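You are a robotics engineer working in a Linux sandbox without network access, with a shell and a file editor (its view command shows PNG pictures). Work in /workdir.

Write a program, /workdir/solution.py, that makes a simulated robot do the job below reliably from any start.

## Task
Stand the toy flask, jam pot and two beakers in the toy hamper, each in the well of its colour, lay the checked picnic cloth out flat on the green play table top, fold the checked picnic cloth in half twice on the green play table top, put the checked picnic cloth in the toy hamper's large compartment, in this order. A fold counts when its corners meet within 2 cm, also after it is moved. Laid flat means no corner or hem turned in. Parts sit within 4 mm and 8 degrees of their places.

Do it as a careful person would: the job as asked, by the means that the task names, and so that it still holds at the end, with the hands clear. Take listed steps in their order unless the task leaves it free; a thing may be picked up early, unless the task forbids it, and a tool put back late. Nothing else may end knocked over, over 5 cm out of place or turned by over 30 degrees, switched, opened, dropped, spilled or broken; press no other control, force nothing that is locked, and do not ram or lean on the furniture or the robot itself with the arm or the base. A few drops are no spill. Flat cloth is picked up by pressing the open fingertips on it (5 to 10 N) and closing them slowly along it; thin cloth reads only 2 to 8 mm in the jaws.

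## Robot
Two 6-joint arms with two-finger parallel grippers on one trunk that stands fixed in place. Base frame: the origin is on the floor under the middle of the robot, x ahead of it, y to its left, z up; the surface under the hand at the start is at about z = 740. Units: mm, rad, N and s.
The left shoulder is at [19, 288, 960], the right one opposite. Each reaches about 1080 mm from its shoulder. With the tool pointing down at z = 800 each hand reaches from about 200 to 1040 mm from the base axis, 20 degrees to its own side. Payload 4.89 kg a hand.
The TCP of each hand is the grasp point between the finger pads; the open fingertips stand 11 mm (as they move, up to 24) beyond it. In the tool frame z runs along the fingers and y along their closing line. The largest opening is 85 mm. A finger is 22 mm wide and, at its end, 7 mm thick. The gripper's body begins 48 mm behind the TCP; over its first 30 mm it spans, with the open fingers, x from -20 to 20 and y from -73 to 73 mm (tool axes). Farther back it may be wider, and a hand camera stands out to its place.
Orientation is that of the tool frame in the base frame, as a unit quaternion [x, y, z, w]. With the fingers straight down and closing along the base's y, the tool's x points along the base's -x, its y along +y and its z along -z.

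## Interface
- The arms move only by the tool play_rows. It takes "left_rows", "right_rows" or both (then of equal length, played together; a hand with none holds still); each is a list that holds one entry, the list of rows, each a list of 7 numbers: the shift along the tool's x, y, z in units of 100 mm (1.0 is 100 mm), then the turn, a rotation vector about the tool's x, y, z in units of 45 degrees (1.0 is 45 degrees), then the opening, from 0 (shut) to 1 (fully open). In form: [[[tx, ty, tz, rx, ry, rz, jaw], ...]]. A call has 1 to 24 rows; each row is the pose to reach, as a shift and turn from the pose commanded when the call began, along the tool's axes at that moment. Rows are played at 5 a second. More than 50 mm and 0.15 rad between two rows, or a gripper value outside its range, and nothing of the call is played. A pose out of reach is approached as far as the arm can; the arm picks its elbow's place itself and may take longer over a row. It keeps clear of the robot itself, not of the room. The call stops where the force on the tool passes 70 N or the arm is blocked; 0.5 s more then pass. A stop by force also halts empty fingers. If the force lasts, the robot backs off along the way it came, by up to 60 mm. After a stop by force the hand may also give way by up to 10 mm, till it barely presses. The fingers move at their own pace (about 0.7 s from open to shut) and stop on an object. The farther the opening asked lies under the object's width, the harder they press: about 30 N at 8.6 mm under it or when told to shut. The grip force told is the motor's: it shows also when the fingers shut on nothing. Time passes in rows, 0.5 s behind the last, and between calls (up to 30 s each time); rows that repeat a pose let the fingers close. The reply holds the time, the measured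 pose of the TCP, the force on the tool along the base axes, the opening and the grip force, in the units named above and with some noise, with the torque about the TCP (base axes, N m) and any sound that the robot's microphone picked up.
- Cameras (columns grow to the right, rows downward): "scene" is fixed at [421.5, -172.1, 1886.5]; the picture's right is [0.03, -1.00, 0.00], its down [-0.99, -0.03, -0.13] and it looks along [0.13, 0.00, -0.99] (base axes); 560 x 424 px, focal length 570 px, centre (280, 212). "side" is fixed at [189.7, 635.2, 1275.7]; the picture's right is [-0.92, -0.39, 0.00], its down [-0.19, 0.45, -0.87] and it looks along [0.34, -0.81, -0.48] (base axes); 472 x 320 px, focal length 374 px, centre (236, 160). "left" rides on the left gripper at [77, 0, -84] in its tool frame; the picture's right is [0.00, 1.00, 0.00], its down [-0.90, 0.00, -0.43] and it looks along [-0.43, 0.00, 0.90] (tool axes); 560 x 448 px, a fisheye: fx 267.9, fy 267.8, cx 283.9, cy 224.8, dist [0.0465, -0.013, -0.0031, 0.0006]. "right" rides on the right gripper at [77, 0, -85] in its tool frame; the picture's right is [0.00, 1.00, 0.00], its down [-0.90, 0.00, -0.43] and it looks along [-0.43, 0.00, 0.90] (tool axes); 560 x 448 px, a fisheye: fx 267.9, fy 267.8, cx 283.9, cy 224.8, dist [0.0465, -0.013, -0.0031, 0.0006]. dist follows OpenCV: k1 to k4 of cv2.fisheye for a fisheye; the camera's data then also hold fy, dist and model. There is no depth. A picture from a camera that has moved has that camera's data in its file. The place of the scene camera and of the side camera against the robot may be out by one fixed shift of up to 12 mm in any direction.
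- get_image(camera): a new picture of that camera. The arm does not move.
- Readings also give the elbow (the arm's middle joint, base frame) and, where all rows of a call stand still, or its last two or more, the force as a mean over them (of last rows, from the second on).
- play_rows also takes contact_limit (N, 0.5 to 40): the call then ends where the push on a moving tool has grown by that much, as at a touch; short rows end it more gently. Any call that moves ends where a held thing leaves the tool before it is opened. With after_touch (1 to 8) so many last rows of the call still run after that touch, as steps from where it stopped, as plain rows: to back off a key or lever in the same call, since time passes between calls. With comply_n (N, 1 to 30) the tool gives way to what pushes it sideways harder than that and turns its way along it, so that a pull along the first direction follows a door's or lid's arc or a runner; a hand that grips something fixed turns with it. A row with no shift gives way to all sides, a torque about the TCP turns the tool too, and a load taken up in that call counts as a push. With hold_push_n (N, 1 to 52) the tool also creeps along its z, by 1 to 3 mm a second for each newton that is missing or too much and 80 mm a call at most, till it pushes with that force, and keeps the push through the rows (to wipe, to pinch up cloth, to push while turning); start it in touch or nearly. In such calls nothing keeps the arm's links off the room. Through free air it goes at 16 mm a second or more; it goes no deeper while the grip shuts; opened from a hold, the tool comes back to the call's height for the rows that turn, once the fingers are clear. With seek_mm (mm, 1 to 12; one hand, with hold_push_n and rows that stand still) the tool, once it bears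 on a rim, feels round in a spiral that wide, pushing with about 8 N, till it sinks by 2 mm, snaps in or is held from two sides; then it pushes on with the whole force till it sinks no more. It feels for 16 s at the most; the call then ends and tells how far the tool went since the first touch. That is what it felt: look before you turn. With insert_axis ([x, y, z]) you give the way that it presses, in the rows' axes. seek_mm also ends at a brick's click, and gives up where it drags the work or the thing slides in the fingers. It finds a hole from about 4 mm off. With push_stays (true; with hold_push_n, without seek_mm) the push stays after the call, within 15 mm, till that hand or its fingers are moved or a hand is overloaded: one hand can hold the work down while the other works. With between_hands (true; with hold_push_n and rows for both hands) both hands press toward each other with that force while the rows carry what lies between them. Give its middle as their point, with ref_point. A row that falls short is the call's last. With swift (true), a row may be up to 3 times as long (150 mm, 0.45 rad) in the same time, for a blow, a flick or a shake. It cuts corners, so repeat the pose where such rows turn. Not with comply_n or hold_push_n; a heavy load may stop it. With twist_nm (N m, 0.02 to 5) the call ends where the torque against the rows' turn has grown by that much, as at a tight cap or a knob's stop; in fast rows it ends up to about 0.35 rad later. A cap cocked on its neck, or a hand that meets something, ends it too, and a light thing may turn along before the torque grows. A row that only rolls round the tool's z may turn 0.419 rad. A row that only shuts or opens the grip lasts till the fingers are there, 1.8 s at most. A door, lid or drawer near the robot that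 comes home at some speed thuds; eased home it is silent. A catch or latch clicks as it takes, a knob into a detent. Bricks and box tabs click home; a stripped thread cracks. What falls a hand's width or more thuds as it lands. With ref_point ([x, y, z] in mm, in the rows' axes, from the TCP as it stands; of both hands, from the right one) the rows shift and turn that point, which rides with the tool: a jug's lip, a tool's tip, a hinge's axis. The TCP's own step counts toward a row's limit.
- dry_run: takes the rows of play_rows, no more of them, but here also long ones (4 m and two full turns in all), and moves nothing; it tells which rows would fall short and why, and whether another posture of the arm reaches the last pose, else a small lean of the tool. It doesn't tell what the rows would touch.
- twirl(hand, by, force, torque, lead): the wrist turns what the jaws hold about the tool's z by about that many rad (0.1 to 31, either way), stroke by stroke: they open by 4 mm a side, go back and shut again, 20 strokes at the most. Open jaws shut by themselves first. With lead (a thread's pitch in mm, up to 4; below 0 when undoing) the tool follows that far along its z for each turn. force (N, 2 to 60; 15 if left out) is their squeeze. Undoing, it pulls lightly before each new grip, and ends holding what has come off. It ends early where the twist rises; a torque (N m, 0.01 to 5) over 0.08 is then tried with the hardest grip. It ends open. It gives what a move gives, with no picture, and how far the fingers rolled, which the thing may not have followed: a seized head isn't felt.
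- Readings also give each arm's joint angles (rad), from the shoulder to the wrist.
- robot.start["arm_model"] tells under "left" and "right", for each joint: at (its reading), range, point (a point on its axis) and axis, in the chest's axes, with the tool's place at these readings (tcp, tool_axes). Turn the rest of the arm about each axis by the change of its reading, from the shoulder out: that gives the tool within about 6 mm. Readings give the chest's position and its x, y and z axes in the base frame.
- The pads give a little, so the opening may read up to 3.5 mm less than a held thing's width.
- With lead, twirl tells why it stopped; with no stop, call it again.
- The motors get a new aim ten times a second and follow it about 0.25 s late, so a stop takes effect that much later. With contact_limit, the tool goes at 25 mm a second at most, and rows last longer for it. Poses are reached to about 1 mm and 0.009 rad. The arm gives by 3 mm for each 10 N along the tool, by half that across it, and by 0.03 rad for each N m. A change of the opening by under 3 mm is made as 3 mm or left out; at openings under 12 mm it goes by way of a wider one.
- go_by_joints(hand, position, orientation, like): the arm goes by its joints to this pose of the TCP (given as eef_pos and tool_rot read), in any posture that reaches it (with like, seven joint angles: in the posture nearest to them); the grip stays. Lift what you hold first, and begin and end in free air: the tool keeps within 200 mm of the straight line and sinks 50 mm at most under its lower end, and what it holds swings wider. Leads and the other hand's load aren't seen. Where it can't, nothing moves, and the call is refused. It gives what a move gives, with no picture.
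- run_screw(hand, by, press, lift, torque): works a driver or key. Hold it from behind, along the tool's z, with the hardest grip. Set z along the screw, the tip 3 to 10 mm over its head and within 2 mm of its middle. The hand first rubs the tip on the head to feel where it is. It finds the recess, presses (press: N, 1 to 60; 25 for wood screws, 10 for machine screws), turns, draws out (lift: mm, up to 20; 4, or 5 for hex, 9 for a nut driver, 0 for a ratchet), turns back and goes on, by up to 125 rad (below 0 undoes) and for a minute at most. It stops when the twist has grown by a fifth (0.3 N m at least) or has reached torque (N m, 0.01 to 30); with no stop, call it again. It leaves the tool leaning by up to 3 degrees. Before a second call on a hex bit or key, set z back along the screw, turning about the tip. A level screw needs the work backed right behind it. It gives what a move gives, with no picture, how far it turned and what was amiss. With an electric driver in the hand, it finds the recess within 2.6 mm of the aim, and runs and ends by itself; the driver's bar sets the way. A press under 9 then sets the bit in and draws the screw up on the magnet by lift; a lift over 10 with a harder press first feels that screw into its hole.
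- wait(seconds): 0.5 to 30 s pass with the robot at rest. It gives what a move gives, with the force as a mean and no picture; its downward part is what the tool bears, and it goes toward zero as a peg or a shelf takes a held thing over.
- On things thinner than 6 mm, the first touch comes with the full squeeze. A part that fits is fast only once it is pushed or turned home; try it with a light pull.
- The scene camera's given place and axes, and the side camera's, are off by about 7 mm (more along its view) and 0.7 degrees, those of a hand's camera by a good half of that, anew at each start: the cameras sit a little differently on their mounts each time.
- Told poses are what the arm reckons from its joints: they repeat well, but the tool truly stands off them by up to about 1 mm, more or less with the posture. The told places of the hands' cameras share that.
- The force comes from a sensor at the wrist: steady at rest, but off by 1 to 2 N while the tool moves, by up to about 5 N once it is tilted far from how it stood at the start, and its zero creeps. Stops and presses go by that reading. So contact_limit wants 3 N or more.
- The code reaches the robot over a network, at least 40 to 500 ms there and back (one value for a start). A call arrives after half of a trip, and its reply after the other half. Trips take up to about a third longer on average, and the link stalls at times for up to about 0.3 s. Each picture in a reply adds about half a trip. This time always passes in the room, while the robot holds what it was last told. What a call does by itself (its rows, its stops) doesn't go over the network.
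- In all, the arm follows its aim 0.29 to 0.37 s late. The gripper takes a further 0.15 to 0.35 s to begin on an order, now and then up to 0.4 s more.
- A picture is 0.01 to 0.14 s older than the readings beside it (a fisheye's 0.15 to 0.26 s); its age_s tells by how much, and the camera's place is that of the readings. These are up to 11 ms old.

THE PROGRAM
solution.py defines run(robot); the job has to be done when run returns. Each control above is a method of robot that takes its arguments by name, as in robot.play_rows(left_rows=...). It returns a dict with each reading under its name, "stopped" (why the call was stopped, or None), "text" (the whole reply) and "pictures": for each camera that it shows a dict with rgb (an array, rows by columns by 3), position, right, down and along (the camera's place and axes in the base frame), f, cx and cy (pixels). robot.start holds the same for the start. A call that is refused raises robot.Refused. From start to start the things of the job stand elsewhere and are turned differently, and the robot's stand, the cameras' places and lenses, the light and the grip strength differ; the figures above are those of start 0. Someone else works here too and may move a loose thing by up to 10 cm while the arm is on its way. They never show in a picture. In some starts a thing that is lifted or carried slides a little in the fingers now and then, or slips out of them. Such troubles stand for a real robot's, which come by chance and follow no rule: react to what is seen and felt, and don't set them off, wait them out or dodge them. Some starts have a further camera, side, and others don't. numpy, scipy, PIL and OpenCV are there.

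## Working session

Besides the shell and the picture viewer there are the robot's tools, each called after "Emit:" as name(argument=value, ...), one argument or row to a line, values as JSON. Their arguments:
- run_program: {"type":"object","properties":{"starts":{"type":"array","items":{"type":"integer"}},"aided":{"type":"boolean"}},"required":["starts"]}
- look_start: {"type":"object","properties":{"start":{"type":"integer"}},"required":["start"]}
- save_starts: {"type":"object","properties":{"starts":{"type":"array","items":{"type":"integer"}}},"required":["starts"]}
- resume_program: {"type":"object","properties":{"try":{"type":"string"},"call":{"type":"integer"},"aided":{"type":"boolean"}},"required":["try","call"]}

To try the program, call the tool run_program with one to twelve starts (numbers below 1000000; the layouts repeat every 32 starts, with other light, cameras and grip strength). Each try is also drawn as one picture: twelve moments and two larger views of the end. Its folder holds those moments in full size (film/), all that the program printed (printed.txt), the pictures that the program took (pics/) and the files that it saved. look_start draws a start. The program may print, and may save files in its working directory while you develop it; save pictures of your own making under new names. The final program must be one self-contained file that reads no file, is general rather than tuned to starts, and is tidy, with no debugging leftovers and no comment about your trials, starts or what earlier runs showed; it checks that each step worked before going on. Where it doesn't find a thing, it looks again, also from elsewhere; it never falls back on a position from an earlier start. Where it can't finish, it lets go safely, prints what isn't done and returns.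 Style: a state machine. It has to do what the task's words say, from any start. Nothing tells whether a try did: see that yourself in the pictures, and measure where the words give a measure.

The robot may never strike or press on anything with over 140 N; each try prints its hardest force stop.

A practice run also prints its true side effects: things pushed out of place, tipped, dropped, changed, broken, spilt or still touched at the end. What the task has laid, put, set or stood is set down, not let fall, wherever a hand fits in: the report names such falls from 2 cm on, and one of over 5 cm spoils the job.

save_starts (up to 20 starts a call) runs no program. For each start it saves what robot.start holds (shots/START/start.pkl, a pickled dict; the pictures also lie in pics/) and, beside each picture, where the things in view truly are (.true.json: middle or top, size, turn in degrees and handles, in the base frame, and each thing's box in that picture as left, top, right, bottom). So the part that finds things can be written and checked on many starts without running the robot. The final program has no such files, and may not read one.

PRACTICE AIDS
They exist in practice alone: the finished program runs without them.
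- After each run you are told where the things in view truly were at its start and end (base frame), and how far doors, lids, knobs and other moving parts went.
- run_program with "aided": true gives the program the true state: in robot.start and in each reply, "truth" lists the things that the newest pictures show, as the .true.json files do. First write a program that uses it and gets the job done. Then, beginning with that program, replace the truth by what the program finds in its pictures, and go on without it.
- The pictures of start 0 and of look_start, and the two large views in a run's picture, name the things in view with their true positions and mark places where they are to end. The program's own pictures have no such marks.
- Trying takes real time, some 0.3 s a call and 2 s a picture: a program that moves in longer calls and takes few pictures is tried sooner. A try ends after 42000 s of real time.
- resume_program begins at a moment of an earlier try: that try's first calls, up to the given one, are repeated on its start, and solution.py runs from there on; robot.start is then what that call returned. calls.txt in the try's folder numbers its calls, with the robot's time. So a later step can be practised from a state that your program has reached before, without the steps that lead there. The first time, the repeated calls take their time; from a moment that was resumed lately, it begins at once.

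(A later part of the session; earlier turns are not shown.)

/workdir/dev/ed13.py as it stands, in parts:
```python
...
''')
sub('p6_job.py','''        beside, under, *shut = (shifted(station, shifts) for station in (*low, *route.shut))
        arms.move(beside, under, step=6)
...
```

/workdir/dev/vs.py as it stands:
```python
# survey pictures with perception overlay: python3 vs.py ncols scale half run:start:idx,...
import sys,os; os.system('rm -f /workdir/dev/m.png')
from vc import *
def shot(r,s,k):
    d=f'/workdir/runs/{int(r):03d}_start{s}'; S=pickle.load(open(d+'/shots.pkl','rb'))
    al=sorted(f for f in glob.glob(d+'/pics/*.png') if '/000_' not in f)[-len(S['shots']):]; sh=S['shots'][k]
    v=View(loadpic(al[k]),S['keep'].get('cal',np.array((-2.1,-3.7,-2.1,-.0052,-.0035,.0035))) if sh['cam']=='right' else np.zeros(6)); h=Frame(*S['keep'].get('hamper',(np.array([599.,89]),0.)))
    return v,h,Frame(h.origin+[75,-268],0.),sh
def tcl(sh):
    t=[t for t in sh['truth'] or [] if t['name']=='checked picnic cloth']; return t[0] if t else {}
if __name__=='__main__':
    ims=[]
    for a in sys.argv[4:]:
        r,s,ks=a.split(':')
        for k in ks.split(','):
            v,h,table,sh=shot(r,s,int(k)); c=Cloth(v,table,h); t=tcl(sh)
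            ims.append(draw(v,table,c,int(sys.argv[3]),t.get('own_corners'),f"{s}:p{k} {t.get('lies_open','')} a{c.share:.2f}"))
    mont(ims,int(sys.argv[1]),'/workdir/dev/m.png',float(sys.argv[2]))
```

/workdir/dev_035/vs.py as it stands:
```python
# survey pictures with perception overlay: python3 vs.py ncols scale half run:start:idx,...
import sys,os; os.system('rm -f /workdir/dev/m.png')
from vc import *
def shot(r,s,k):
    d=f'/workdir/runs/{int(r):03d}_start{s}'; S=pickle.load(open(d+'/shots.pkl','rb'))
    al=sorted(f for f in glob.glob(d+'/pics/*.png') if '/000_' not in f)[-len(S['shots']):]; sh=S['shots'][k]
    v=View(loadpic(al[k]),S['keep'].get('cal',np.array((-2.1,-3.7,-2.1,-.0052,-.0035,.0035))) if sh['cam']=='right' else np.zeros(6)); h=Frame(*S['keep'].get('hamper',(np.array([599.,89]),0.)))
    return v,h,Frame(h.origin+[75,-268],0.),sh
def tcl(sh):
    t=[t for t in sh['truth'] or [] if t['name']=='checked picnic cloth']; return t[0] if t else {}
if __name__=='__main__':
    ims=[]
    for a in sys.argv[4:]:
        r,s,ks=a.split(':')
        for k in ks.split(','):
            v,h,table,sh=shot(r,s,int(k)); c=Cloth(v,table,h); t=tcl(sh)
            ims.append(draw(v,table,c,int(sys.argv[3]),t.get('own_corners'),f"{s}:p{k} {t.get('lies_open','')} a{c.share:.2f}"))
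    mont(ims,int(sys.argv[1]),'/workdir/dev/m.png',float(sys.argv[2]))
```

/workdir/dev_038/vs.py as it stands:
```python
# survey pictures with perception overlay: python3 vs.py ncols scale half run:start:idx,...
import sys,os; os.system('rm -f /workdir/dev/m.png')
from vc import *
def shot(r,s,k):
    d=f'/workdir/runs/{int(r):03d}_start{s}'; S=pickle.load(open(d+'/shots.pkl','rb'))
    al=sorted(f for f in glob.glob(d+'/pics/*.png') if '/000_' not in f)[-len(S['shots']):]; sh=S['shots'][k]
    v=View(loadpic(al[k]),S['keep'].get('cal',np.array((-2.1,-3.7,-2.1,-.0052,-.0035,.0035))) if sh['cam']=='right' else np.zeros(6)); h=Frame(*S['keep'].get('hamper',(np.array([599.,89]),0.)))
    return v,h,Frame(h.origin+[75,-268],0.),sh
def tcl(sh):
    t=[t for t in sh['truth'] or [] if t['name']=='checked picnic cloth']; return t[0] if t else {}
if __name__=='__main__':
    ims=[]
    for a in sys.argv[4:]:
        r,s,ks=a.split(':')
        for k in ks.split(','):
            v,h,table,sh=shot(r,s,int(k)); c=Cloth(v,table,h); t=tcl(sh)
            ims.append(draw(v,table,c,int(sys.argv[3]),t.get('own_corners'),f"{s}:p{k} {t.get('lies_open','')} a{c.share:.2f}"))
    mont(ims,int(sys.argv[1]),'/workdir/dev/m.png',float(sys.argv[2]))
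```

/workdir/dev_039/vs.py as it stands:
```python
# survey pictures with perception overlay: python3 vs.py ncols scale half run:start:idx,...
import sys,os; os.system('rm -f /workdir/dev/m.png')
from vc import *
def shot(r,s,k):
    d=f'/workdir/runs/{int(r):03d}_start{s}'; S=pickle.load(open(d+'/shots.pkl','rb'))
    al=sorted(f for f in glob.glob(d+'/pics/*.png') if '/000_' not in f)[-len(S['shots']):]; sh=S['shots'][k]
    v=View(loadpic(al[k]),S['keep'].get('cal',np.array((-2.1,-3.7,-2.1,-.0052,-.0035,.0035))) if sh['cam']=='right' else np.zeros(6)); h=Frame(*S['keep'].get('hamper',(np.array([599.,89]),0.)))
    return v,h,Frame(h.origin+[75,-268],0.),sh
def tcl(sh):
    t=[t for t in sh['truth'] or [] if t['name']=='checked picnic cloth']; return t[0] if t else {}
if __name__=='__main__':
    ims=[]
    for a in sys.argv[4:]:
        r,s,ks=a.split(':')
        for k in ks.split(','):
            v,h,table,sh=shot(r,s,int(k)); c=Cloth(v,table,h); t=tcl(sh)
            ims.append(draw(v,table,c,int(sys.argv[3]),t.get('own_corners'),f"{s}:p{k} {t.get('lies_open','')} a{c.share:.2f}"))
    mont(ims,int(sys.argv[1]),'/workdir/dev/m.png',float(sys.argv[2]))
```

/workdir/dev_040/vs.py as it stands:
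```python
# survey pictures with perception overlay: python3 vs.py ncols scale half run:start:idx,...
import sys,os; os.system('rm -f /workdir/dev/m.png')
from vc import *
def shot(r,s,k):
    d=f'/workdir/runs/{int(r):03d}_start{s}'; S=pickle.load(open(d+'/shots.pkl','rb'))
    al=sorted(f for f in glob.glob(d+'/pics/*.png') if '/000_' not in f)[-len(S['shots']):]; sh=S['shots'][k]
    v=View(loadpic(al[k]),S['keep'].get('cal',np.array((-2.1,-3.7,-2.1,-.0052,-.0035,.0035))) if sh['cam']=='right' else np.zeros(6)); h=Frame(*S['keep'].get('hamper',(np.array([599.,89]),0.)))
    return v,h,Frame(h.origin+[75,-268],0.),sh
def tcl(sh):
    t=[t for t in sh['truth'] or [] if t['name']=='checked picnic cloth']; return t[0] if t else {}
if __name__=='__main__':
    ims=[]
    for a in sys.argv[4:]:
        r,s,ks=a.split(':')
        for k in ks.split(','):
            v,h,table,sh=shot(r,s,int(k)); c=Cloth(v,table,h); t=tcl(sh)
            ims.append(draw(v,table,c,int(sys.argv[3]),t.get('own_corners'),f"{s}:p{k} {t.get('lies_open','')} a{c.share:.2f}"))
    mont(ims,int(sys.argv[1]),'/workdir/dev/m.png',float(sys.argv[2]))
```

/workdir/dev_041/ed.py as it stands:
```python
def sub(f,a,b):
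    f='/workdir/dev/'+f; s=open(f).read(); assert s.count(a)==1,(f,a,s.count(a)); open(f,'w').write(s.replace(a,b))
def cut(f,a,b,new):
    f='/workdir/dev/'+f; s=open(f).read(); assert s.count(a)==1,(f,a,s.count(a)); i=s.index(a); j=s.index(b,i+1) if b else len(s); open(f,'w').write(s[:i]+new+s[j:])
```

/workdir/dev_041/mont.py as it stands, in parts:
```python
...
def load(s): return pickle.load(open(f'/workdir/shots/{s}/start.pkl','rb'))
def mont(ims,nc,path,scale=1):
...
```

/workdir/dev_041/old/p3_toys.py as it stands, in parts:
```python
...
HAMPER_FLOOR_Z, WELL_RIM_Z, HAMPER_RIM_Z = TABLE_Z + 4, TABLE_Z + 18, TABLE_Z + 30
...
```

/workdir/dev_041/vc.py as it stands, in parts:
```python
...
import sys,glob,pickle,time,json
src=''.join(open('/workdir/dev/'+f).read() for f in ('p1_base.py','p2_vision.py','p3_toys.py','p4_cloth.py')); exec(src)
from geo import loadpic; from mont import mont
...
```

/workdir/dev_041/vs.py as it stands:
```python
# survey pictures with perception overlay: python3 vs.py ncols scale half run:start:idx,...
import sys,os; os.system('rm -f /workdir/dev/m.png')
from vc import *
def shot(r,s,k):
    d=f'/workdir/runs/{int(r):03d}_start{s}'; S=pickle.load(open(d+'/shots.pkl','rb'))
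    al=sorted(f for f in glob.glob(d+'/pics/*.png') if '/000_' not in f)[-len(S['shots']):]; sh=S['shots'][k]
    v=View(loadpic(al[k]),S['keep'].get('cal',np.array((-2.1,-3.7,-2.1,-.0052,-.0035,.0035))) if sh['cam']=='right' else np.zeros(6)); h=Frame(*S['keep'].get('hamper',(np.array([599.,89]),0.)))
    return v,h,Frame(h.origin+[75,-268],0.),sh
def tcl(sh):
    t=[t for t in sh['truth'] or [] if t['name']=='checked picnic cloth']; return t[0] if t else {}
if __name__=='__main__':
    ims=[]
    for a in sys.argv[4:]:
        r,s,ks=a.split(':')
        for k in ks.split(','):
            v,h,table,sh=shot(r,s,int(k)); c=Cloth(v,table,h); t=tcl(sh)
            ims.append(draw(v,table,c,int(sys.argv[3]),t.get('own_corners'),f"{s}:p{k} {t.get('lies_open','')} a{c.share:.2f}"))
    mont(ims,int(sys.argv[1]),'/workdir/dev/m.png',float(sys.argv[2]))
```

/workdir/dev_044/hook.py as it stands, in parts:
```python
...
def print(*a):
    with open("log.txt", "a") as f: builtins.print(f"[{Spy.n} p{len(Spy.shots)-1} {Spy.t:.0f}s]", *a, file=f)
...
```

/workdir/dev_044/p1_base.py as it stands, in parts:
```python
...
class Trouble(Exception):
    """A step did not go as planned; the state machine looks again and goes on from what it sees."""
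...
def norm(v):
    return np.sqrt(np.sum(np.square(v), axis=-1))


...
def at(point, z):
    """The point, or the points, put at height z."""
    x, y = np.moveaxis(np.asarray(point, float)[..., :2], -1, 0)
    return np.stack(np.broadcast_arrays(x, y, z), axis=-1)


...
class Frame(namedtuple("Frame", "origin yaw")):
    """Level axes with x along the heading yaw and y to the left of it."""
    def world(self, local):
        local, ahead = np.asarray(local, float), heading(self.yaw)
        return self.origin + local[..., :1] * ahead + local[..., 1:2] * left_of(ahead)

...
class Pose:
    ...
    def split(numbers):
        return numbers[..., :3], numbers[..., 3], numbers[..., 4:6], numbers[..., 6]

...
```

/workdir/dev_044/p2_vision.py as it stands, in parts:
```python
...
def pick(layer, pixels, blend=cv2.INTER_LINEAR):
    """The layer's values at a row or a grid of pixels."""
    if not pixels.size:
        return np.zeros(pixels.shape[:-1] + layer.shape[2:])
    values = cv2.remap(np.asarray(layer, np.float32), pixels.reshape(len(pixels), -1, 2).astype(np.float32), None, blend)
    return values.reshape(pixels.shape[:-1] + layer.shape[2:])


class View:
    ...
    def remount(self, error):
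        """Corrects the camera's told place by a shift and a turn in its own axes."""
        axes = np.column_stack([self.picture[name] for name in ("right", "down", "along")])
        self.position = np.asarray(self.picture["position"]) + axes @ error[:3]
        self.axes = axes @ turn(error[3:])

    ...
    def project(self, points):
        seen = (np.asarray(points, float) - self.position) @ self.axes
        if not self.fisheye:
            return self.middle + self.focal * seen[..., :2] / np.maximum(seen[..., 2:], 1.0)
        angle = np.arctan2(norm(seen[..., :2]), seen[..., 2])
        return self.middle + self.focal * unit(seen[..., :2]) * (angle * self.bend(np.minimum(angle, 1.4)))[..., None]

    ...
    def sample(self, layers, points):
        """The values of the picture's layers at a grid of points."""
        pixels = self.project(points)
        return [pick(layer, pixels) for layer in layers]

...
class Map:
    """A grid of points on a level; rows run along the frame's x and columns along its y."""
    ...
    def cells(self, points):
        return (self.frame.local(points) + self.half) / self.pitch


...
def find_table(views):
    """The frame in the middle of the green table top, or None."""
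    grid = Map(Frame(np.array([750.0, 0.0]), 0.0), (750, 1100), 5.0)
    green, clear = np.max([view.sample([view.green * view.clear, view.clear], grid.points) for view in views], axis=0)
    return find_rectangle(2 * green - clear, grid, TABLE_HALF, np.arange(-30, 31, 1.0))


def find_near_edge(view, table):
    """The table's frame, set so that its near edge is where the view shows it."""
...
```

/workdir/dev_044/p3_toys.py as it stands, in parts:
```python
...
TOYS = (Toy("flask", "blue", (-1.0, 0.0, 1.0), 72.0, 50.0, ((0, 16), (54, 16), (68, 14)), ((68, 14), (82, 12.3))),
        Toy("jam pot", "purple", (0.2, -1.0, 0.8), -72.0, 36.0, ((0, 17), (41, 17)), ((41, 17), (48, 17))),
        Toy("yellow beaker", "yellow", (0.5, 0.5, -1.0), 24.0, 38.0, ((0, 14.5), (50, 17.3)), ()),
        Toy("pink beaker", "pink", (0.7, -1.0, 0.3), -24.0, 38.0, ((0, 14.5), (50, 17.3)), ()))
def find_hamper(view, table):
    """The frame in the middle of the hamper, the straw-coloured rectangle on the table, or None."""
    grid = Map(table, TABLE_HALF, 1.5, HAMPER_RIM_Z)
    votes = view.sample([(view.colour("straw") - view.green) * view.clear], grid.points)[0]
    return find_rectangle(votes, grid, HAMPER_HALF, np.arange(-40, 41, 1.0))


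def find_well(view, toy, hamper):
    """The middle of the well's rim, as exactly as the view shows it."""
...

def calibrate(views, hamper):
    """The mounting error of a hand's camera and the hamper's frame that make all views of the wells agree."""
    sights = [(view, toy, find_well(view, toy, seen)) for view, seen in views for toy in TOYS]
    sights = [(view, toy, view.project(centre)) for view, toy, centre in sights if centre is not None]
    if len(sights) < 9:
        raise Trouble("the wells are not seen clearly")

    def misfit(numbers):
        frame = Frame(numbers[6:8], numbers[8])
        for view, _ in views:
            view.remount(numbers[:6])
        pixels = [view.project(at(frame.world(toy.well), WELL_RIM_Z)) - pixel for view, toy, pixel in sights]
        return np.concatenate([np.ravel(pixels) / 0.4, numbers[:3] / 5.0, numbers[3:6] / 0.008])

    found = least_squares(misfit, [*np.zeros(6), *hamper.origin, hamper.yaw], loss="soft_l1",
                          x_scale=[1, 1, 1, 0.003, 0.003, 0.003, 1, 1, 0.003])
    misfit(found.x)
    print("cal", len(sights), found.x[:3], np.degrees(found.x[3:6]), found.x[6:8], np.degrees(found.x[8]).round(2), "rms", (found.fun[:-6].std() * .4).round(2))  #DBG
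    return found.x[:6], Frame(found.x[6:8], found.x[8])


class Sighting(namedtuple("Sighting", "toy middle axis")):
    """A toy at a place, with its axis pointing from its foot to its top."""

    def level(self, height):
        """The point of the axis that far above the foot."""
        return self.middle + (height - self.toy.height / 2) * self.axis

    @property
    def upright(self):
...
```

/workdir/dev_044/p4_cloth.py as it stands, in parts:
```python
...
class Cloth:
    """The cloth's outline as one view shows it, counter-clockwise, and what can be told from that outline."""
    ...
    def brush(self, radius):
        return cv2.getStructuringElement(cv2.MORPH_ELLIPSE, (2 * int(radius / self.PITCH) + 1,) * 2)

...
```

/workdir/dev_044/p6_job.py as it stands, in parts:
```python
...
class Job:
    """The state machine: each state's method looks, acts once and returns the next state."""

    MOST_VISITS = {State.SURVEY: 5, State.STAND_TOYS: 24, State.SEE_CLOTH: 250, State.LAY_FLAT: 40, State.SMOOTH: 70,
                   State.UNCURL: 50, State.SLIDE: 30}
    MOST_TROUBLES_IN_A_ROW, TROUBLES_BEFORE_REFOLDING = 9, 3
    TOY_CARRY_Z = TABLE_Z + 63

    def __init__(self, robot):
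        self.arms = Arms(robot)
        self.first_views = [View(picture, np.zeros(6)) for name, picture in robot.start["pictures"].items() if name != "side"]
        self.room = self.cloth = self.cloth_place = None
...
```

View /workdir/dev/m.png

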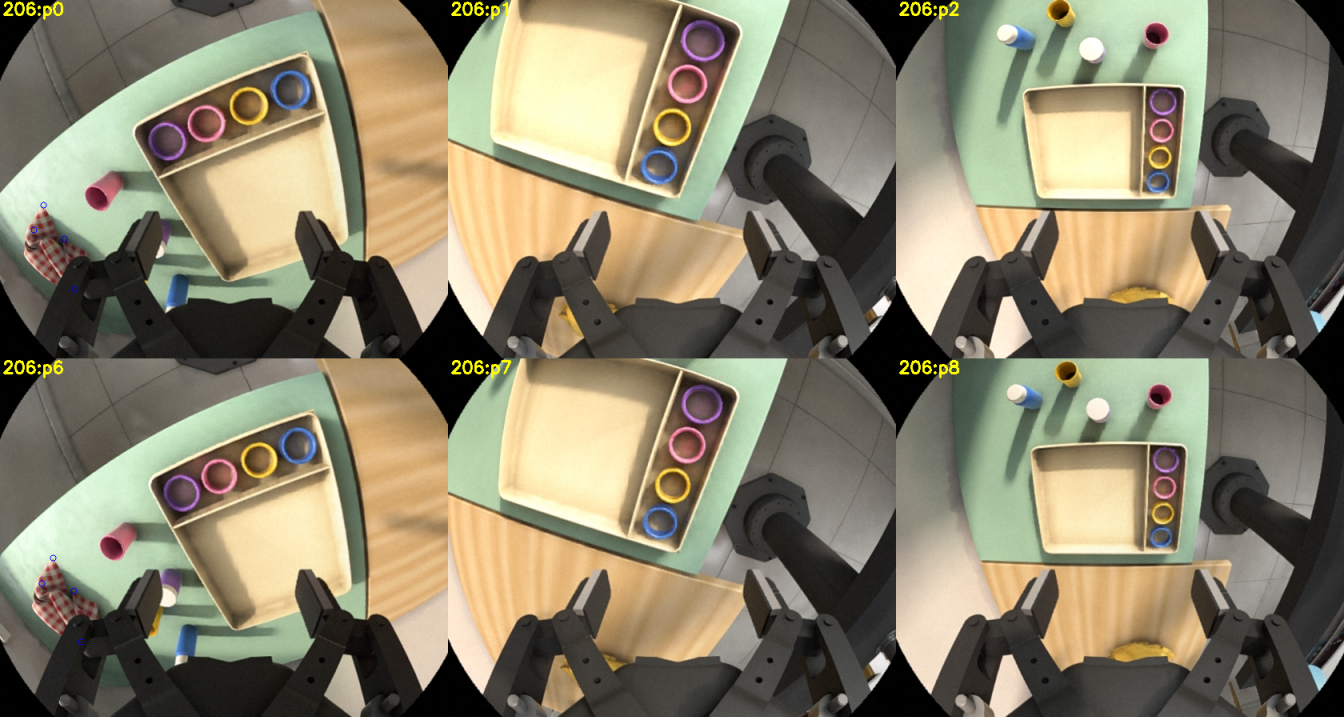

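```bash
cd /workdir/dev; cat > cw.py <<'EOF'
import sys; A=sys.argv[1:]; sys.argv=sys.argv[:1]
from vs import *
def views(r,s,ks):
    out=[]
    for k in ks:
        v,h,table,sh=shot(r,s,k); v.remount(np.zeros(6)); out.append((v,find_hamper(v,table)))
    return out,h
for a in A:
    r,s,k=a.split(':'); V,h=views(r,s,range(int(k),int(k)+3))
    print(a,[(seen.origin-h.origin).round() for v,seen in V],[''.join('x' if find_well(v,t,seen) is not None else '.' for t in TOYS) for v,seen in V])
    try: calibrate(V,V[-1][1])
    except Trouble as e: print(e)
EOF
python3 cw.py 044:206:0 044:206:6 044:206:12 044:206:24; grep -h "cal " ../runs/0[34]*_start*/log.txt | sed 's/.*cal [0-9]* \[ *//; s/\].*//' | awk '{print $3}' | sort -n | uniq | awk '{printf "%s ", $1}'
```

```text
044:206:0 [array([2., 1.]), array([-23.,  -5.]), array([-2.,  0.])] ['xxxx', '....', 'xxxx']
the wells are not seen clearly
044:206:6 [array([2., 1.]), array([-1., -3.]), array([-2.,  0.])] ['xxxx', 'x.xx', 'xxxx']
cal 11 [ -0.52930228   1.86161293 -14.59981541] [-0.13764443 -0.24353539 -0.01238038] [ 650.10294162 -166.63275094] 0.12 rms 0.13
044:206:12 [array([2., 2.]), array([-2., -2.]), array([-2.,  0.])] ['xxxx', 'xxxx', 'xxxx']
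cal 12 [ -0.46365857   1.23235184 -14.60758073] [-0.20827223 -0.24760866  0.09836335] [ 650.02024997 -167.0109353 ] 0.02 rms 0.13
044:206:24 [array([0., 2.]), array([-5., -0.]), array([-1.,  0.])] ['xxxx', 'xxxx', 'xxxx']
cal 12 [  0.19658077   2.20420403 -15.04629924] [-0.12103967 -0.3420507   0.04210597] [ 649.93518163 -166.87778615] 0.05 rms 0.13
-15.1 -13.4 -11. -9.6 -9.1 -8.1 -8. -7.8 -7.1 -7. -6.9 -6.4 -6.2 -5.5 -5.4 -5.2 -5.1 -4.9 -4.6 -4.5 -4.4 -4.2 -4.1 -4. -3.8 -2.6 -2.1 -1.9 -1.8 -1.5 -1.2 -0.9 -0.8 -0.4 -0.3 -0.1 0.1 0.3 0.4 0.7 1. 1.2 1.4 2. 2.2 2.4 2.5 2.8 3.3 3.4 3.5 3.6 3.7 3.9 4.2 4.6 5. 5.1 5.2 5.3 5.6 5.7 6.2 6.4 6.5 6.6 6.8 7.9 8.9 9.3 9.8 9.9 10.9 
```

```bash
cd /workdir/dev; cat > ed15.py <<'EOF'
from ed import *
cut('p3_toys.py','def calibrate(views, hamper):','class Sighting','''def calibrate(views, hamper):
    """The mounting error of a hand's camera and the hamper's frame that make all views of the wells agree.

    Each view comes with the hamper's frame as it shows it. A first fit tells where to look for wells that were missed.
    """
    def misfit(numbers):
        frame = Frame(numbers[6:8], numbers[8])
        for view, _ in views:
            view.remount(numbers[:6])
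        pixels = [view.project(at(frame.world(toy.well), WELL_RIM_Z)) - pixel for view, toy, pixel in sights]
        return np.concatenate([np.ravel(pixels) / 0.4, numbers[:3] / 5.0, numbers[3:6] / 0.008])

    for least in (4, 9):
        sights = [(view, toy, find_well(view, toy, seen)) for view, seen in views for toy in TOYS]
        sights = [(view, toy, view.project(centre)) for view, toy, centre in sights if centre is not None]
        if len(sights) < least:
            raise Trouble("the wells are not seen clearly")
        found = least_squares(misfit, [*np.zeros(6), *hamper.origin, hamper.yaw], loss="soft_l1",
                              x_scale=[1, 1, 1, 0.003, 0.003, 0.003, 1, 1, 0.003]).x
        print("cal", len(sights), found[:3], np.degrees(found[3:6]), found[6:8], np.degrees(found[8]).round(2), "rms", (misfit(found)[:-6].std() * .4).round(2))  #DBG
        misfit(found)
        hamper = Frame(found[6:8], found[8])
        views = [(view, hamper) for view, _ in views]
    return found[:6], hamper


''')
sub('p6_job.py','State.SURVEY: 5,','State.SURVEY: 8,')
EOF
python3 ed15.py; head -12 vc.py; python3 cw.py 044:206:0 044:206:6; python3 - <<'EOF'
import sys; sys.argv=sys.argv[:1]
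from vs import *
V=[shot('044','206',k)[0] for k in (3,4,5)]
for v in V: v.remount(np.zeros(6))
T=find_table(V); print(T)
print([find_hamper(v,T) for v in V])
for k in (6,7,8):
    v=shot('044','206',k)[0]; v.remount(np.zeros(6)); h=find_hamper(v,T); print(h,''.join('x' if find_well(v,t,h) is not None else '.' for t in TOYS))
EOF
```

```text
# view cloth perception: python3 vc.py ncols scale files...
import sys,glob,pickle,time,json
src=''.join(open('/workdir/dev/'+f).read() for f in ('p1_base.py','p2_vision.py','p3_toys.py','p4_cloth.py')); exec(src)
from geo import loadpic; from mont import mont
def draw(view,table,c,half=230,tc=None,tag=''):
    g=Map(Frame(c.centre,0.),(half,half),1.,742)
    im=np.clip(view.sample([view.rgb],g.points)[0],0,255).astype(np.uint8)[::-1,::-1].copy()
    px=lambda p:tuple(int(round(v)) for v in (2*half-g.cells(p))[::-1])
    for p in c.outline[::3]: cv2.circle(im,px(p),0,(0,0,255),-1)
    for k in c.corners:
        cv2.circle(im,px(k.point),2,(0,0,0),-1)
        cv2.putText(im,'%d/%.1f'%(np.degrees(k.angle),k.sureness),px(k.point-unit(k.sides[0]+k.sides[1])*20+[0,30]),0,.45,(0,0,160),1)
044:206:0 [array([2., 1.]), array([-23.,  -5.]), array([-2.,  0.])] ['xxxx', '....', 'xxxx']
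cal 8 [ -1.26993774   0.94777118 -14.16381238] [-0.2425421  -0.07581694 -0.02012642] [ 649.80083082 -167.07996977] 0.15 rms 0.15
cal 12 [ -0.35628668   0.95344347 -14.53031655] [-0.25932229 -0.26497212  0.11093092] [ 649.92327682 -167.10622278] -0.04 rms 0.16
044:206:6 [array([2., 1.]), array([-1., -3.]), array([-2.,  0.])] ['xxxx', 'x.xx', 'xxxx']
cal 11 [ -0.52930228   1.86161293 -14.59981541] [-0.13764443 -0.24353539 -0.01238038] [ 650.10294162 -166.63275094] 0.12 rms 0.13
cal 12 [ -0.66248737   1.88364378 -14.77244643] [-0.13142968 -0.22816272  0.03498887] [ 650.0599912  -166.72135644] 0.05 rms 0.14
Frame(origin=array([ 730., -445.]), yaw=np.float64(0.0))
[Frame(origin=array([ 663.10519771, -180.29661029]), yaw=np.float64(-0.017453292519943295)), None, Frame(origin=array([ 642., -177.]), yaw=np.float64(0.0))]
Frame(origin=array([ 652.5, -166.5]), yaw=np.float64(0.0)) xxxx
Frame(origin=array([ 631.33214954, -169.62538876]), yaw=np.float64(-0.13962634015954636)) ....
Frame(origin=array([ 648. , -166.5]), yaw=np.float64(0.0)) xxxx
```

```bash
cd /workdir/dev; python3 vs.py 5 0.72 230 044:152:55,61,65,70,75,79,83,87,91,96,101,106,110; grep "CHOSE\|pinched" ../runs/044_start152/log.txt | tail -26 | cut -c1-170
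```

```text
[176 p47 405s] pinched [2.8, 4.4] [('r', 2.4, 2.5, 0.0), ('l', 4.0, 2.5, 0.1)]
[204 p54 479s] pinched [10.8, 10.4] [('l', 2.4, 1.6, 0.0), ('r', 2.4, 2.8, 0.0)]
[213 p56 501s] CHOSE [(2, 86, 1.0)] d 0 merit -0.0 cost 1.0 swing -1.4 lead 150 out [46] of [('-', 1.0), ('-', 0.8), (2, 1.0), (0, 0.9)]
[217 p57 516s] pinched [2.8] [('r', 2.8, 4.9, 0.0)]
[232 p61 547s] CHOSE [('-', 82, 0.6)] d 0 merit 0.6 cost 1.0 swing 1.7 lead 75 out [-48] of [(2, 0.9), ('-', 0.6), (3, 0.0)]
[235 p61 574s] pinched [3.6] [('r', 2.0, 3.8, 0.0)]
[250 p65 607s] CHOSE [('-', 89, 0.6), ('-', 65, 0.0)] d 275 merit 0.8 cost 1.5 swing -0.1 lead 0 out [-94, 84] of [('-', 0.8), ('-', 0.6)]
[253 p65 619s] pinched [10.4, 9.6] [('r', 9.6, 3.2, 0.0), ('l', 7.6, 7.1, 0.0)]
[273 p70 658s] CHOSE [('-', 92, 1.0), ('-', 104, 0.8)] d 233 merit 1.6 cost 1.7 swing -0.1 lead 0 out [-92, 68] of [(0, 0.9), ('-', 1.0), (2, 0.0), (3, 0.0), ('-', 0.8)]
[276 p70 670s] pinched [3.2, 6.8] [('r', 2.8, 4.0, 0.0), ('l', 2.0, 3.2, 0.2)]
[297 p75 710s] CHOSE [('-', 98, 0.7)] d 0 merit 0.4 cost 0.9 swing 1.6 lead 74 out [40] of [(0, 0.5), ('-', 0.2), ('-', 0.7), (3, 0.0), (2, 0.0)]
[300 p75 726s] pinched [3.2] [('r', 2.0, 4.3, 0.0)]
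[315 p79 757s] CHOSE [('-', 88, 0.8)] d 0 merit 0.7 cost 0.9 swing 0.3 lead 74 out [45] of [('-', 0.8), (0, 0.7)]
[318 p79 767s] pinched [7.6] [('r', 6.0, 8.0, 0.1)]
[333 p83 797s] CHOSE [('-', 108, 0.5)] d 0 merit 0.4 cost 1.0 swing 2.0 lead 74 out [-35] of [(0, 0.4), (2, 1.0), ('-', 0.5), (3, 0.0)]
[336 p83 809s] pinched [10.4] [('r', 10.4, 2.8, 0.0)]
[351 p87 844s] CHOSE [(2, 92, 0.6)] d 0 merit 0.4 cost 0.9 swing -0.8 lead 149 out [-43] of [(0, 0.0), (2, 0.6), ('-', 0.8), (3, 0.2)]
[354 p87 861s] pinched [2.8] [('r', 2.8, 2.5, 0.0)]
[369 p91 893s] CHOSE [(2, 77, 0.9), ('-', 133, 0.0)] d 302 merit 1.1 cost 2.6 swing -1.1 lead 0 out [-56, 76] of [(2, 0.9), ('-', 1.0), (0, 0.0)]
[372 p91 910s] pinched [3.2, 2.4] [('r', 3.2, 3.7, 0.0), ('l', 2.0, 2.2, 0.0)]
[394 p96 955s] CHOSE [(2, 73, 0.7), ('-', 125, 0.0)] d 309 merit 0.7 cost 2.3 swing 0.0 lead 0 out [-60, 71] of [(2, 0.7), (0, 0.1)]
[397 p96 969s] pinched [2.8, 3.2] [('r', 2.8, 4.5, 0.0), ('l', 2.8, 1.4, 0.0)]
[417 p101 1008s] CHOSE [('-', 64, 0.1), ('-', 174, 0.0)] d 311 merit 0.4 cost 4.3 swing 0.3 lead -179 out [69, -5] of [(0, 0.0), (2, 0.1)]
[420 p101 1023s] pinched [3.2, 2.8] [('r', 2.0, 3.2, 0.0), ('l', 2.4, 4.7, 0.3)]
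[441 p106 1067s] CHOSE [('-', 115, 0.0)] d 0 merit -0.1 cost 0.7 swing 0.1 lead 75 out [32] of [(0, 0.0), (3, 0.0)]
[444 p106 1083s] pinched [2.4] [('r', 2.4, 4.4, 0.0)]
```

View /workdir/dev/m.png

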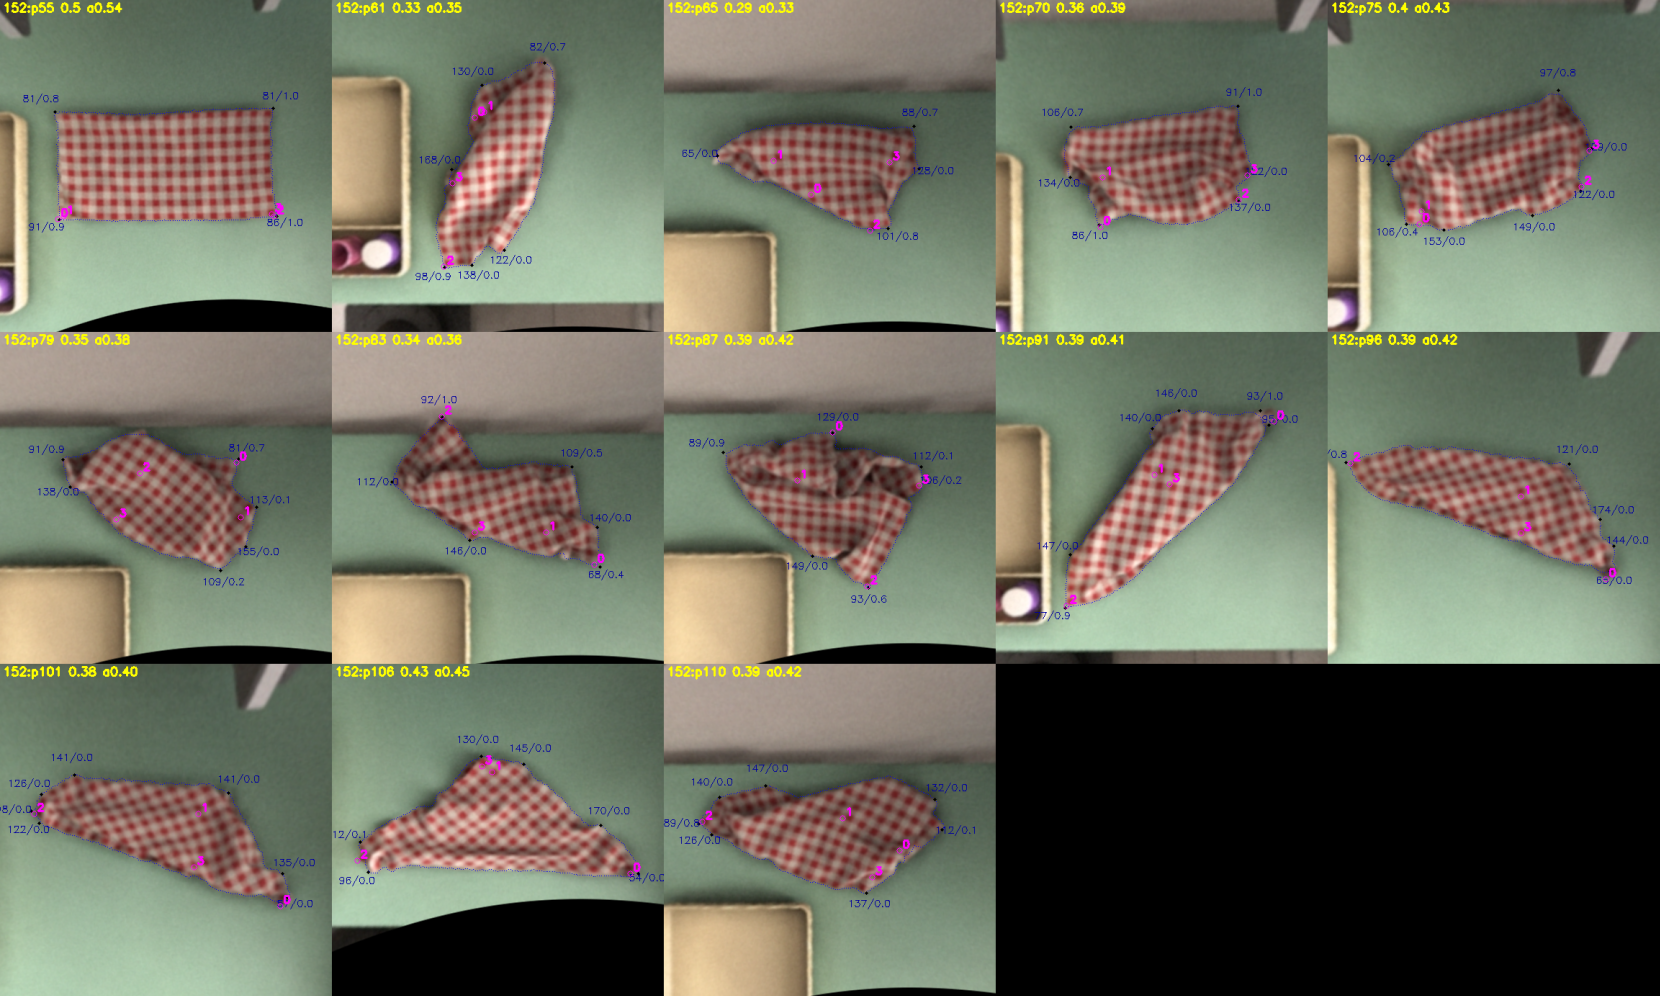

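```bash
cd /workdir/dev; cat > hm.py <<'EOF'
# height maps of fresh folds: python3 hm.py folds runs
import sys,re; A=sys.argv[1:]; sys.argv=sys.argv[:1]
from vs import *
def heights(self,other):
    blurred=lambda layer,width=2.5: cv2.GaussianBlur(layer,(0,0),width)
    points, scores = Map(Frame(self.centre, 0.0), (180, 180), 2.0).points, []
    for level in self.z + np.arange(-8, 40):
        shades = (view.sample([view.red], at(points, level))[0] for view in (self.view, other))
        one, two = (shade - blurred(shade, 6) for shade in shades)
        scores.append(blurred(one * two) / np.sqrt(blurred(one * one) * blurred(two * two) + 1e-5))
    inside = pick(cv2.erode(self.mask, self.brush(2)), self.grid.cells(points)[..., ::-1]) > 0.5
    return points,np.where(inside&(np.max(scores,axis=0)>.75),np.argmax(scores,axis=0),np.nan)
F=int(A[0]); out=[]
for r in A[1:]:
  for f in sorted(glob.glob(f'/workdir/runs/{r}_start*/log.txt')):
    s=f.split('start')[1].split('/')[0]; L=open(f).read().split('\n')
    for i,l in enumerate(L):
        if ' neat %d'%F in l:
            k=int(l.split()[1][1:]); v,h,table,sh=shot(r,s,k-1); o=shot(r,s,k)[0]; table=find_near_edge(v,table); c=Cloth(v,table,h); t=tcl(sh)
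            C=np.array(t['own_corners']); D=norm(C[:,None]-C); S=D.max() if F==2 else min(max(D[0,1],D[2,3]),max(D[0,3],D[1,2]))
            P,H=heights(c,o); g=Map(Frame(c.centre,0.),(180,180),1.,744); im=np.clip(v.sample([v.rgb],g.points)[0],0,255).astype(np.uint8)
            out.append(dict(tag=f'{r}:{s}:{k-1}',S=S,b=float(l.split()[-1]),P=P,H=H,C=C,top=t['top_z']-740,box=c.box,unev=c.unevenness,im=im,centre=c.centre,outline=c.outline))
pickle.dump(out,open(f'/tmp/hm{F}.pkl','wb'))
EOF
cat > hv.py <<'EOF'
import sys; A=sys.argv[1:]; sys.argv=sys.argv[:1]
from vs import *
F=int(A[0]); out=sorted(pickle.load(open(f'/tmp/hm{F}.pkl','rb')),key=lambda d:-d['S']); ims=[]
for d in out[:int(A[1])]:
    H=d['H']-np.nanpercentile(d['H'],15); col=cv2.applyColorMap(np.clip(np.nan_to_num(H)*14+40,0,255).astype(np.uint8),cv2.COLORMAP_TURBO)[...,::-1].copy(); col[np.isnan(H)]=0
    col=cv2.resize(col,(361,361),interpolation=0); a,b=(x[::-1,::-1].copy() for x in (d['im'],col))
    for p in d['C']: cv2.circle(a,tuple(int(180-x) for x in (p[:2]-d['centre'])[::-1]),2,(0,0,255),-1)
    im=np.vstack([a[90:270],b[90:270]]) if F==1 else np.hstack([a[85:275,85:275],b[85:275,85:275]])
    cv2.putText(im,'%s S%d b%d T%d u%d'%(d['tag'][2:],d['S'],d['b'],d['top'],d['unev']),(3,12),0,.5,(255,255,0),1); ims.append(im)
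mont(ims,int(A[2]),'/workdir/dev/m.png',float(A[3]))
EOF
(python3 hm.py 1 043 044 & python3 hm.py 2 043 044; wait); python3 hv.py 1 20 5 0.95
```

```text
(no output)
```

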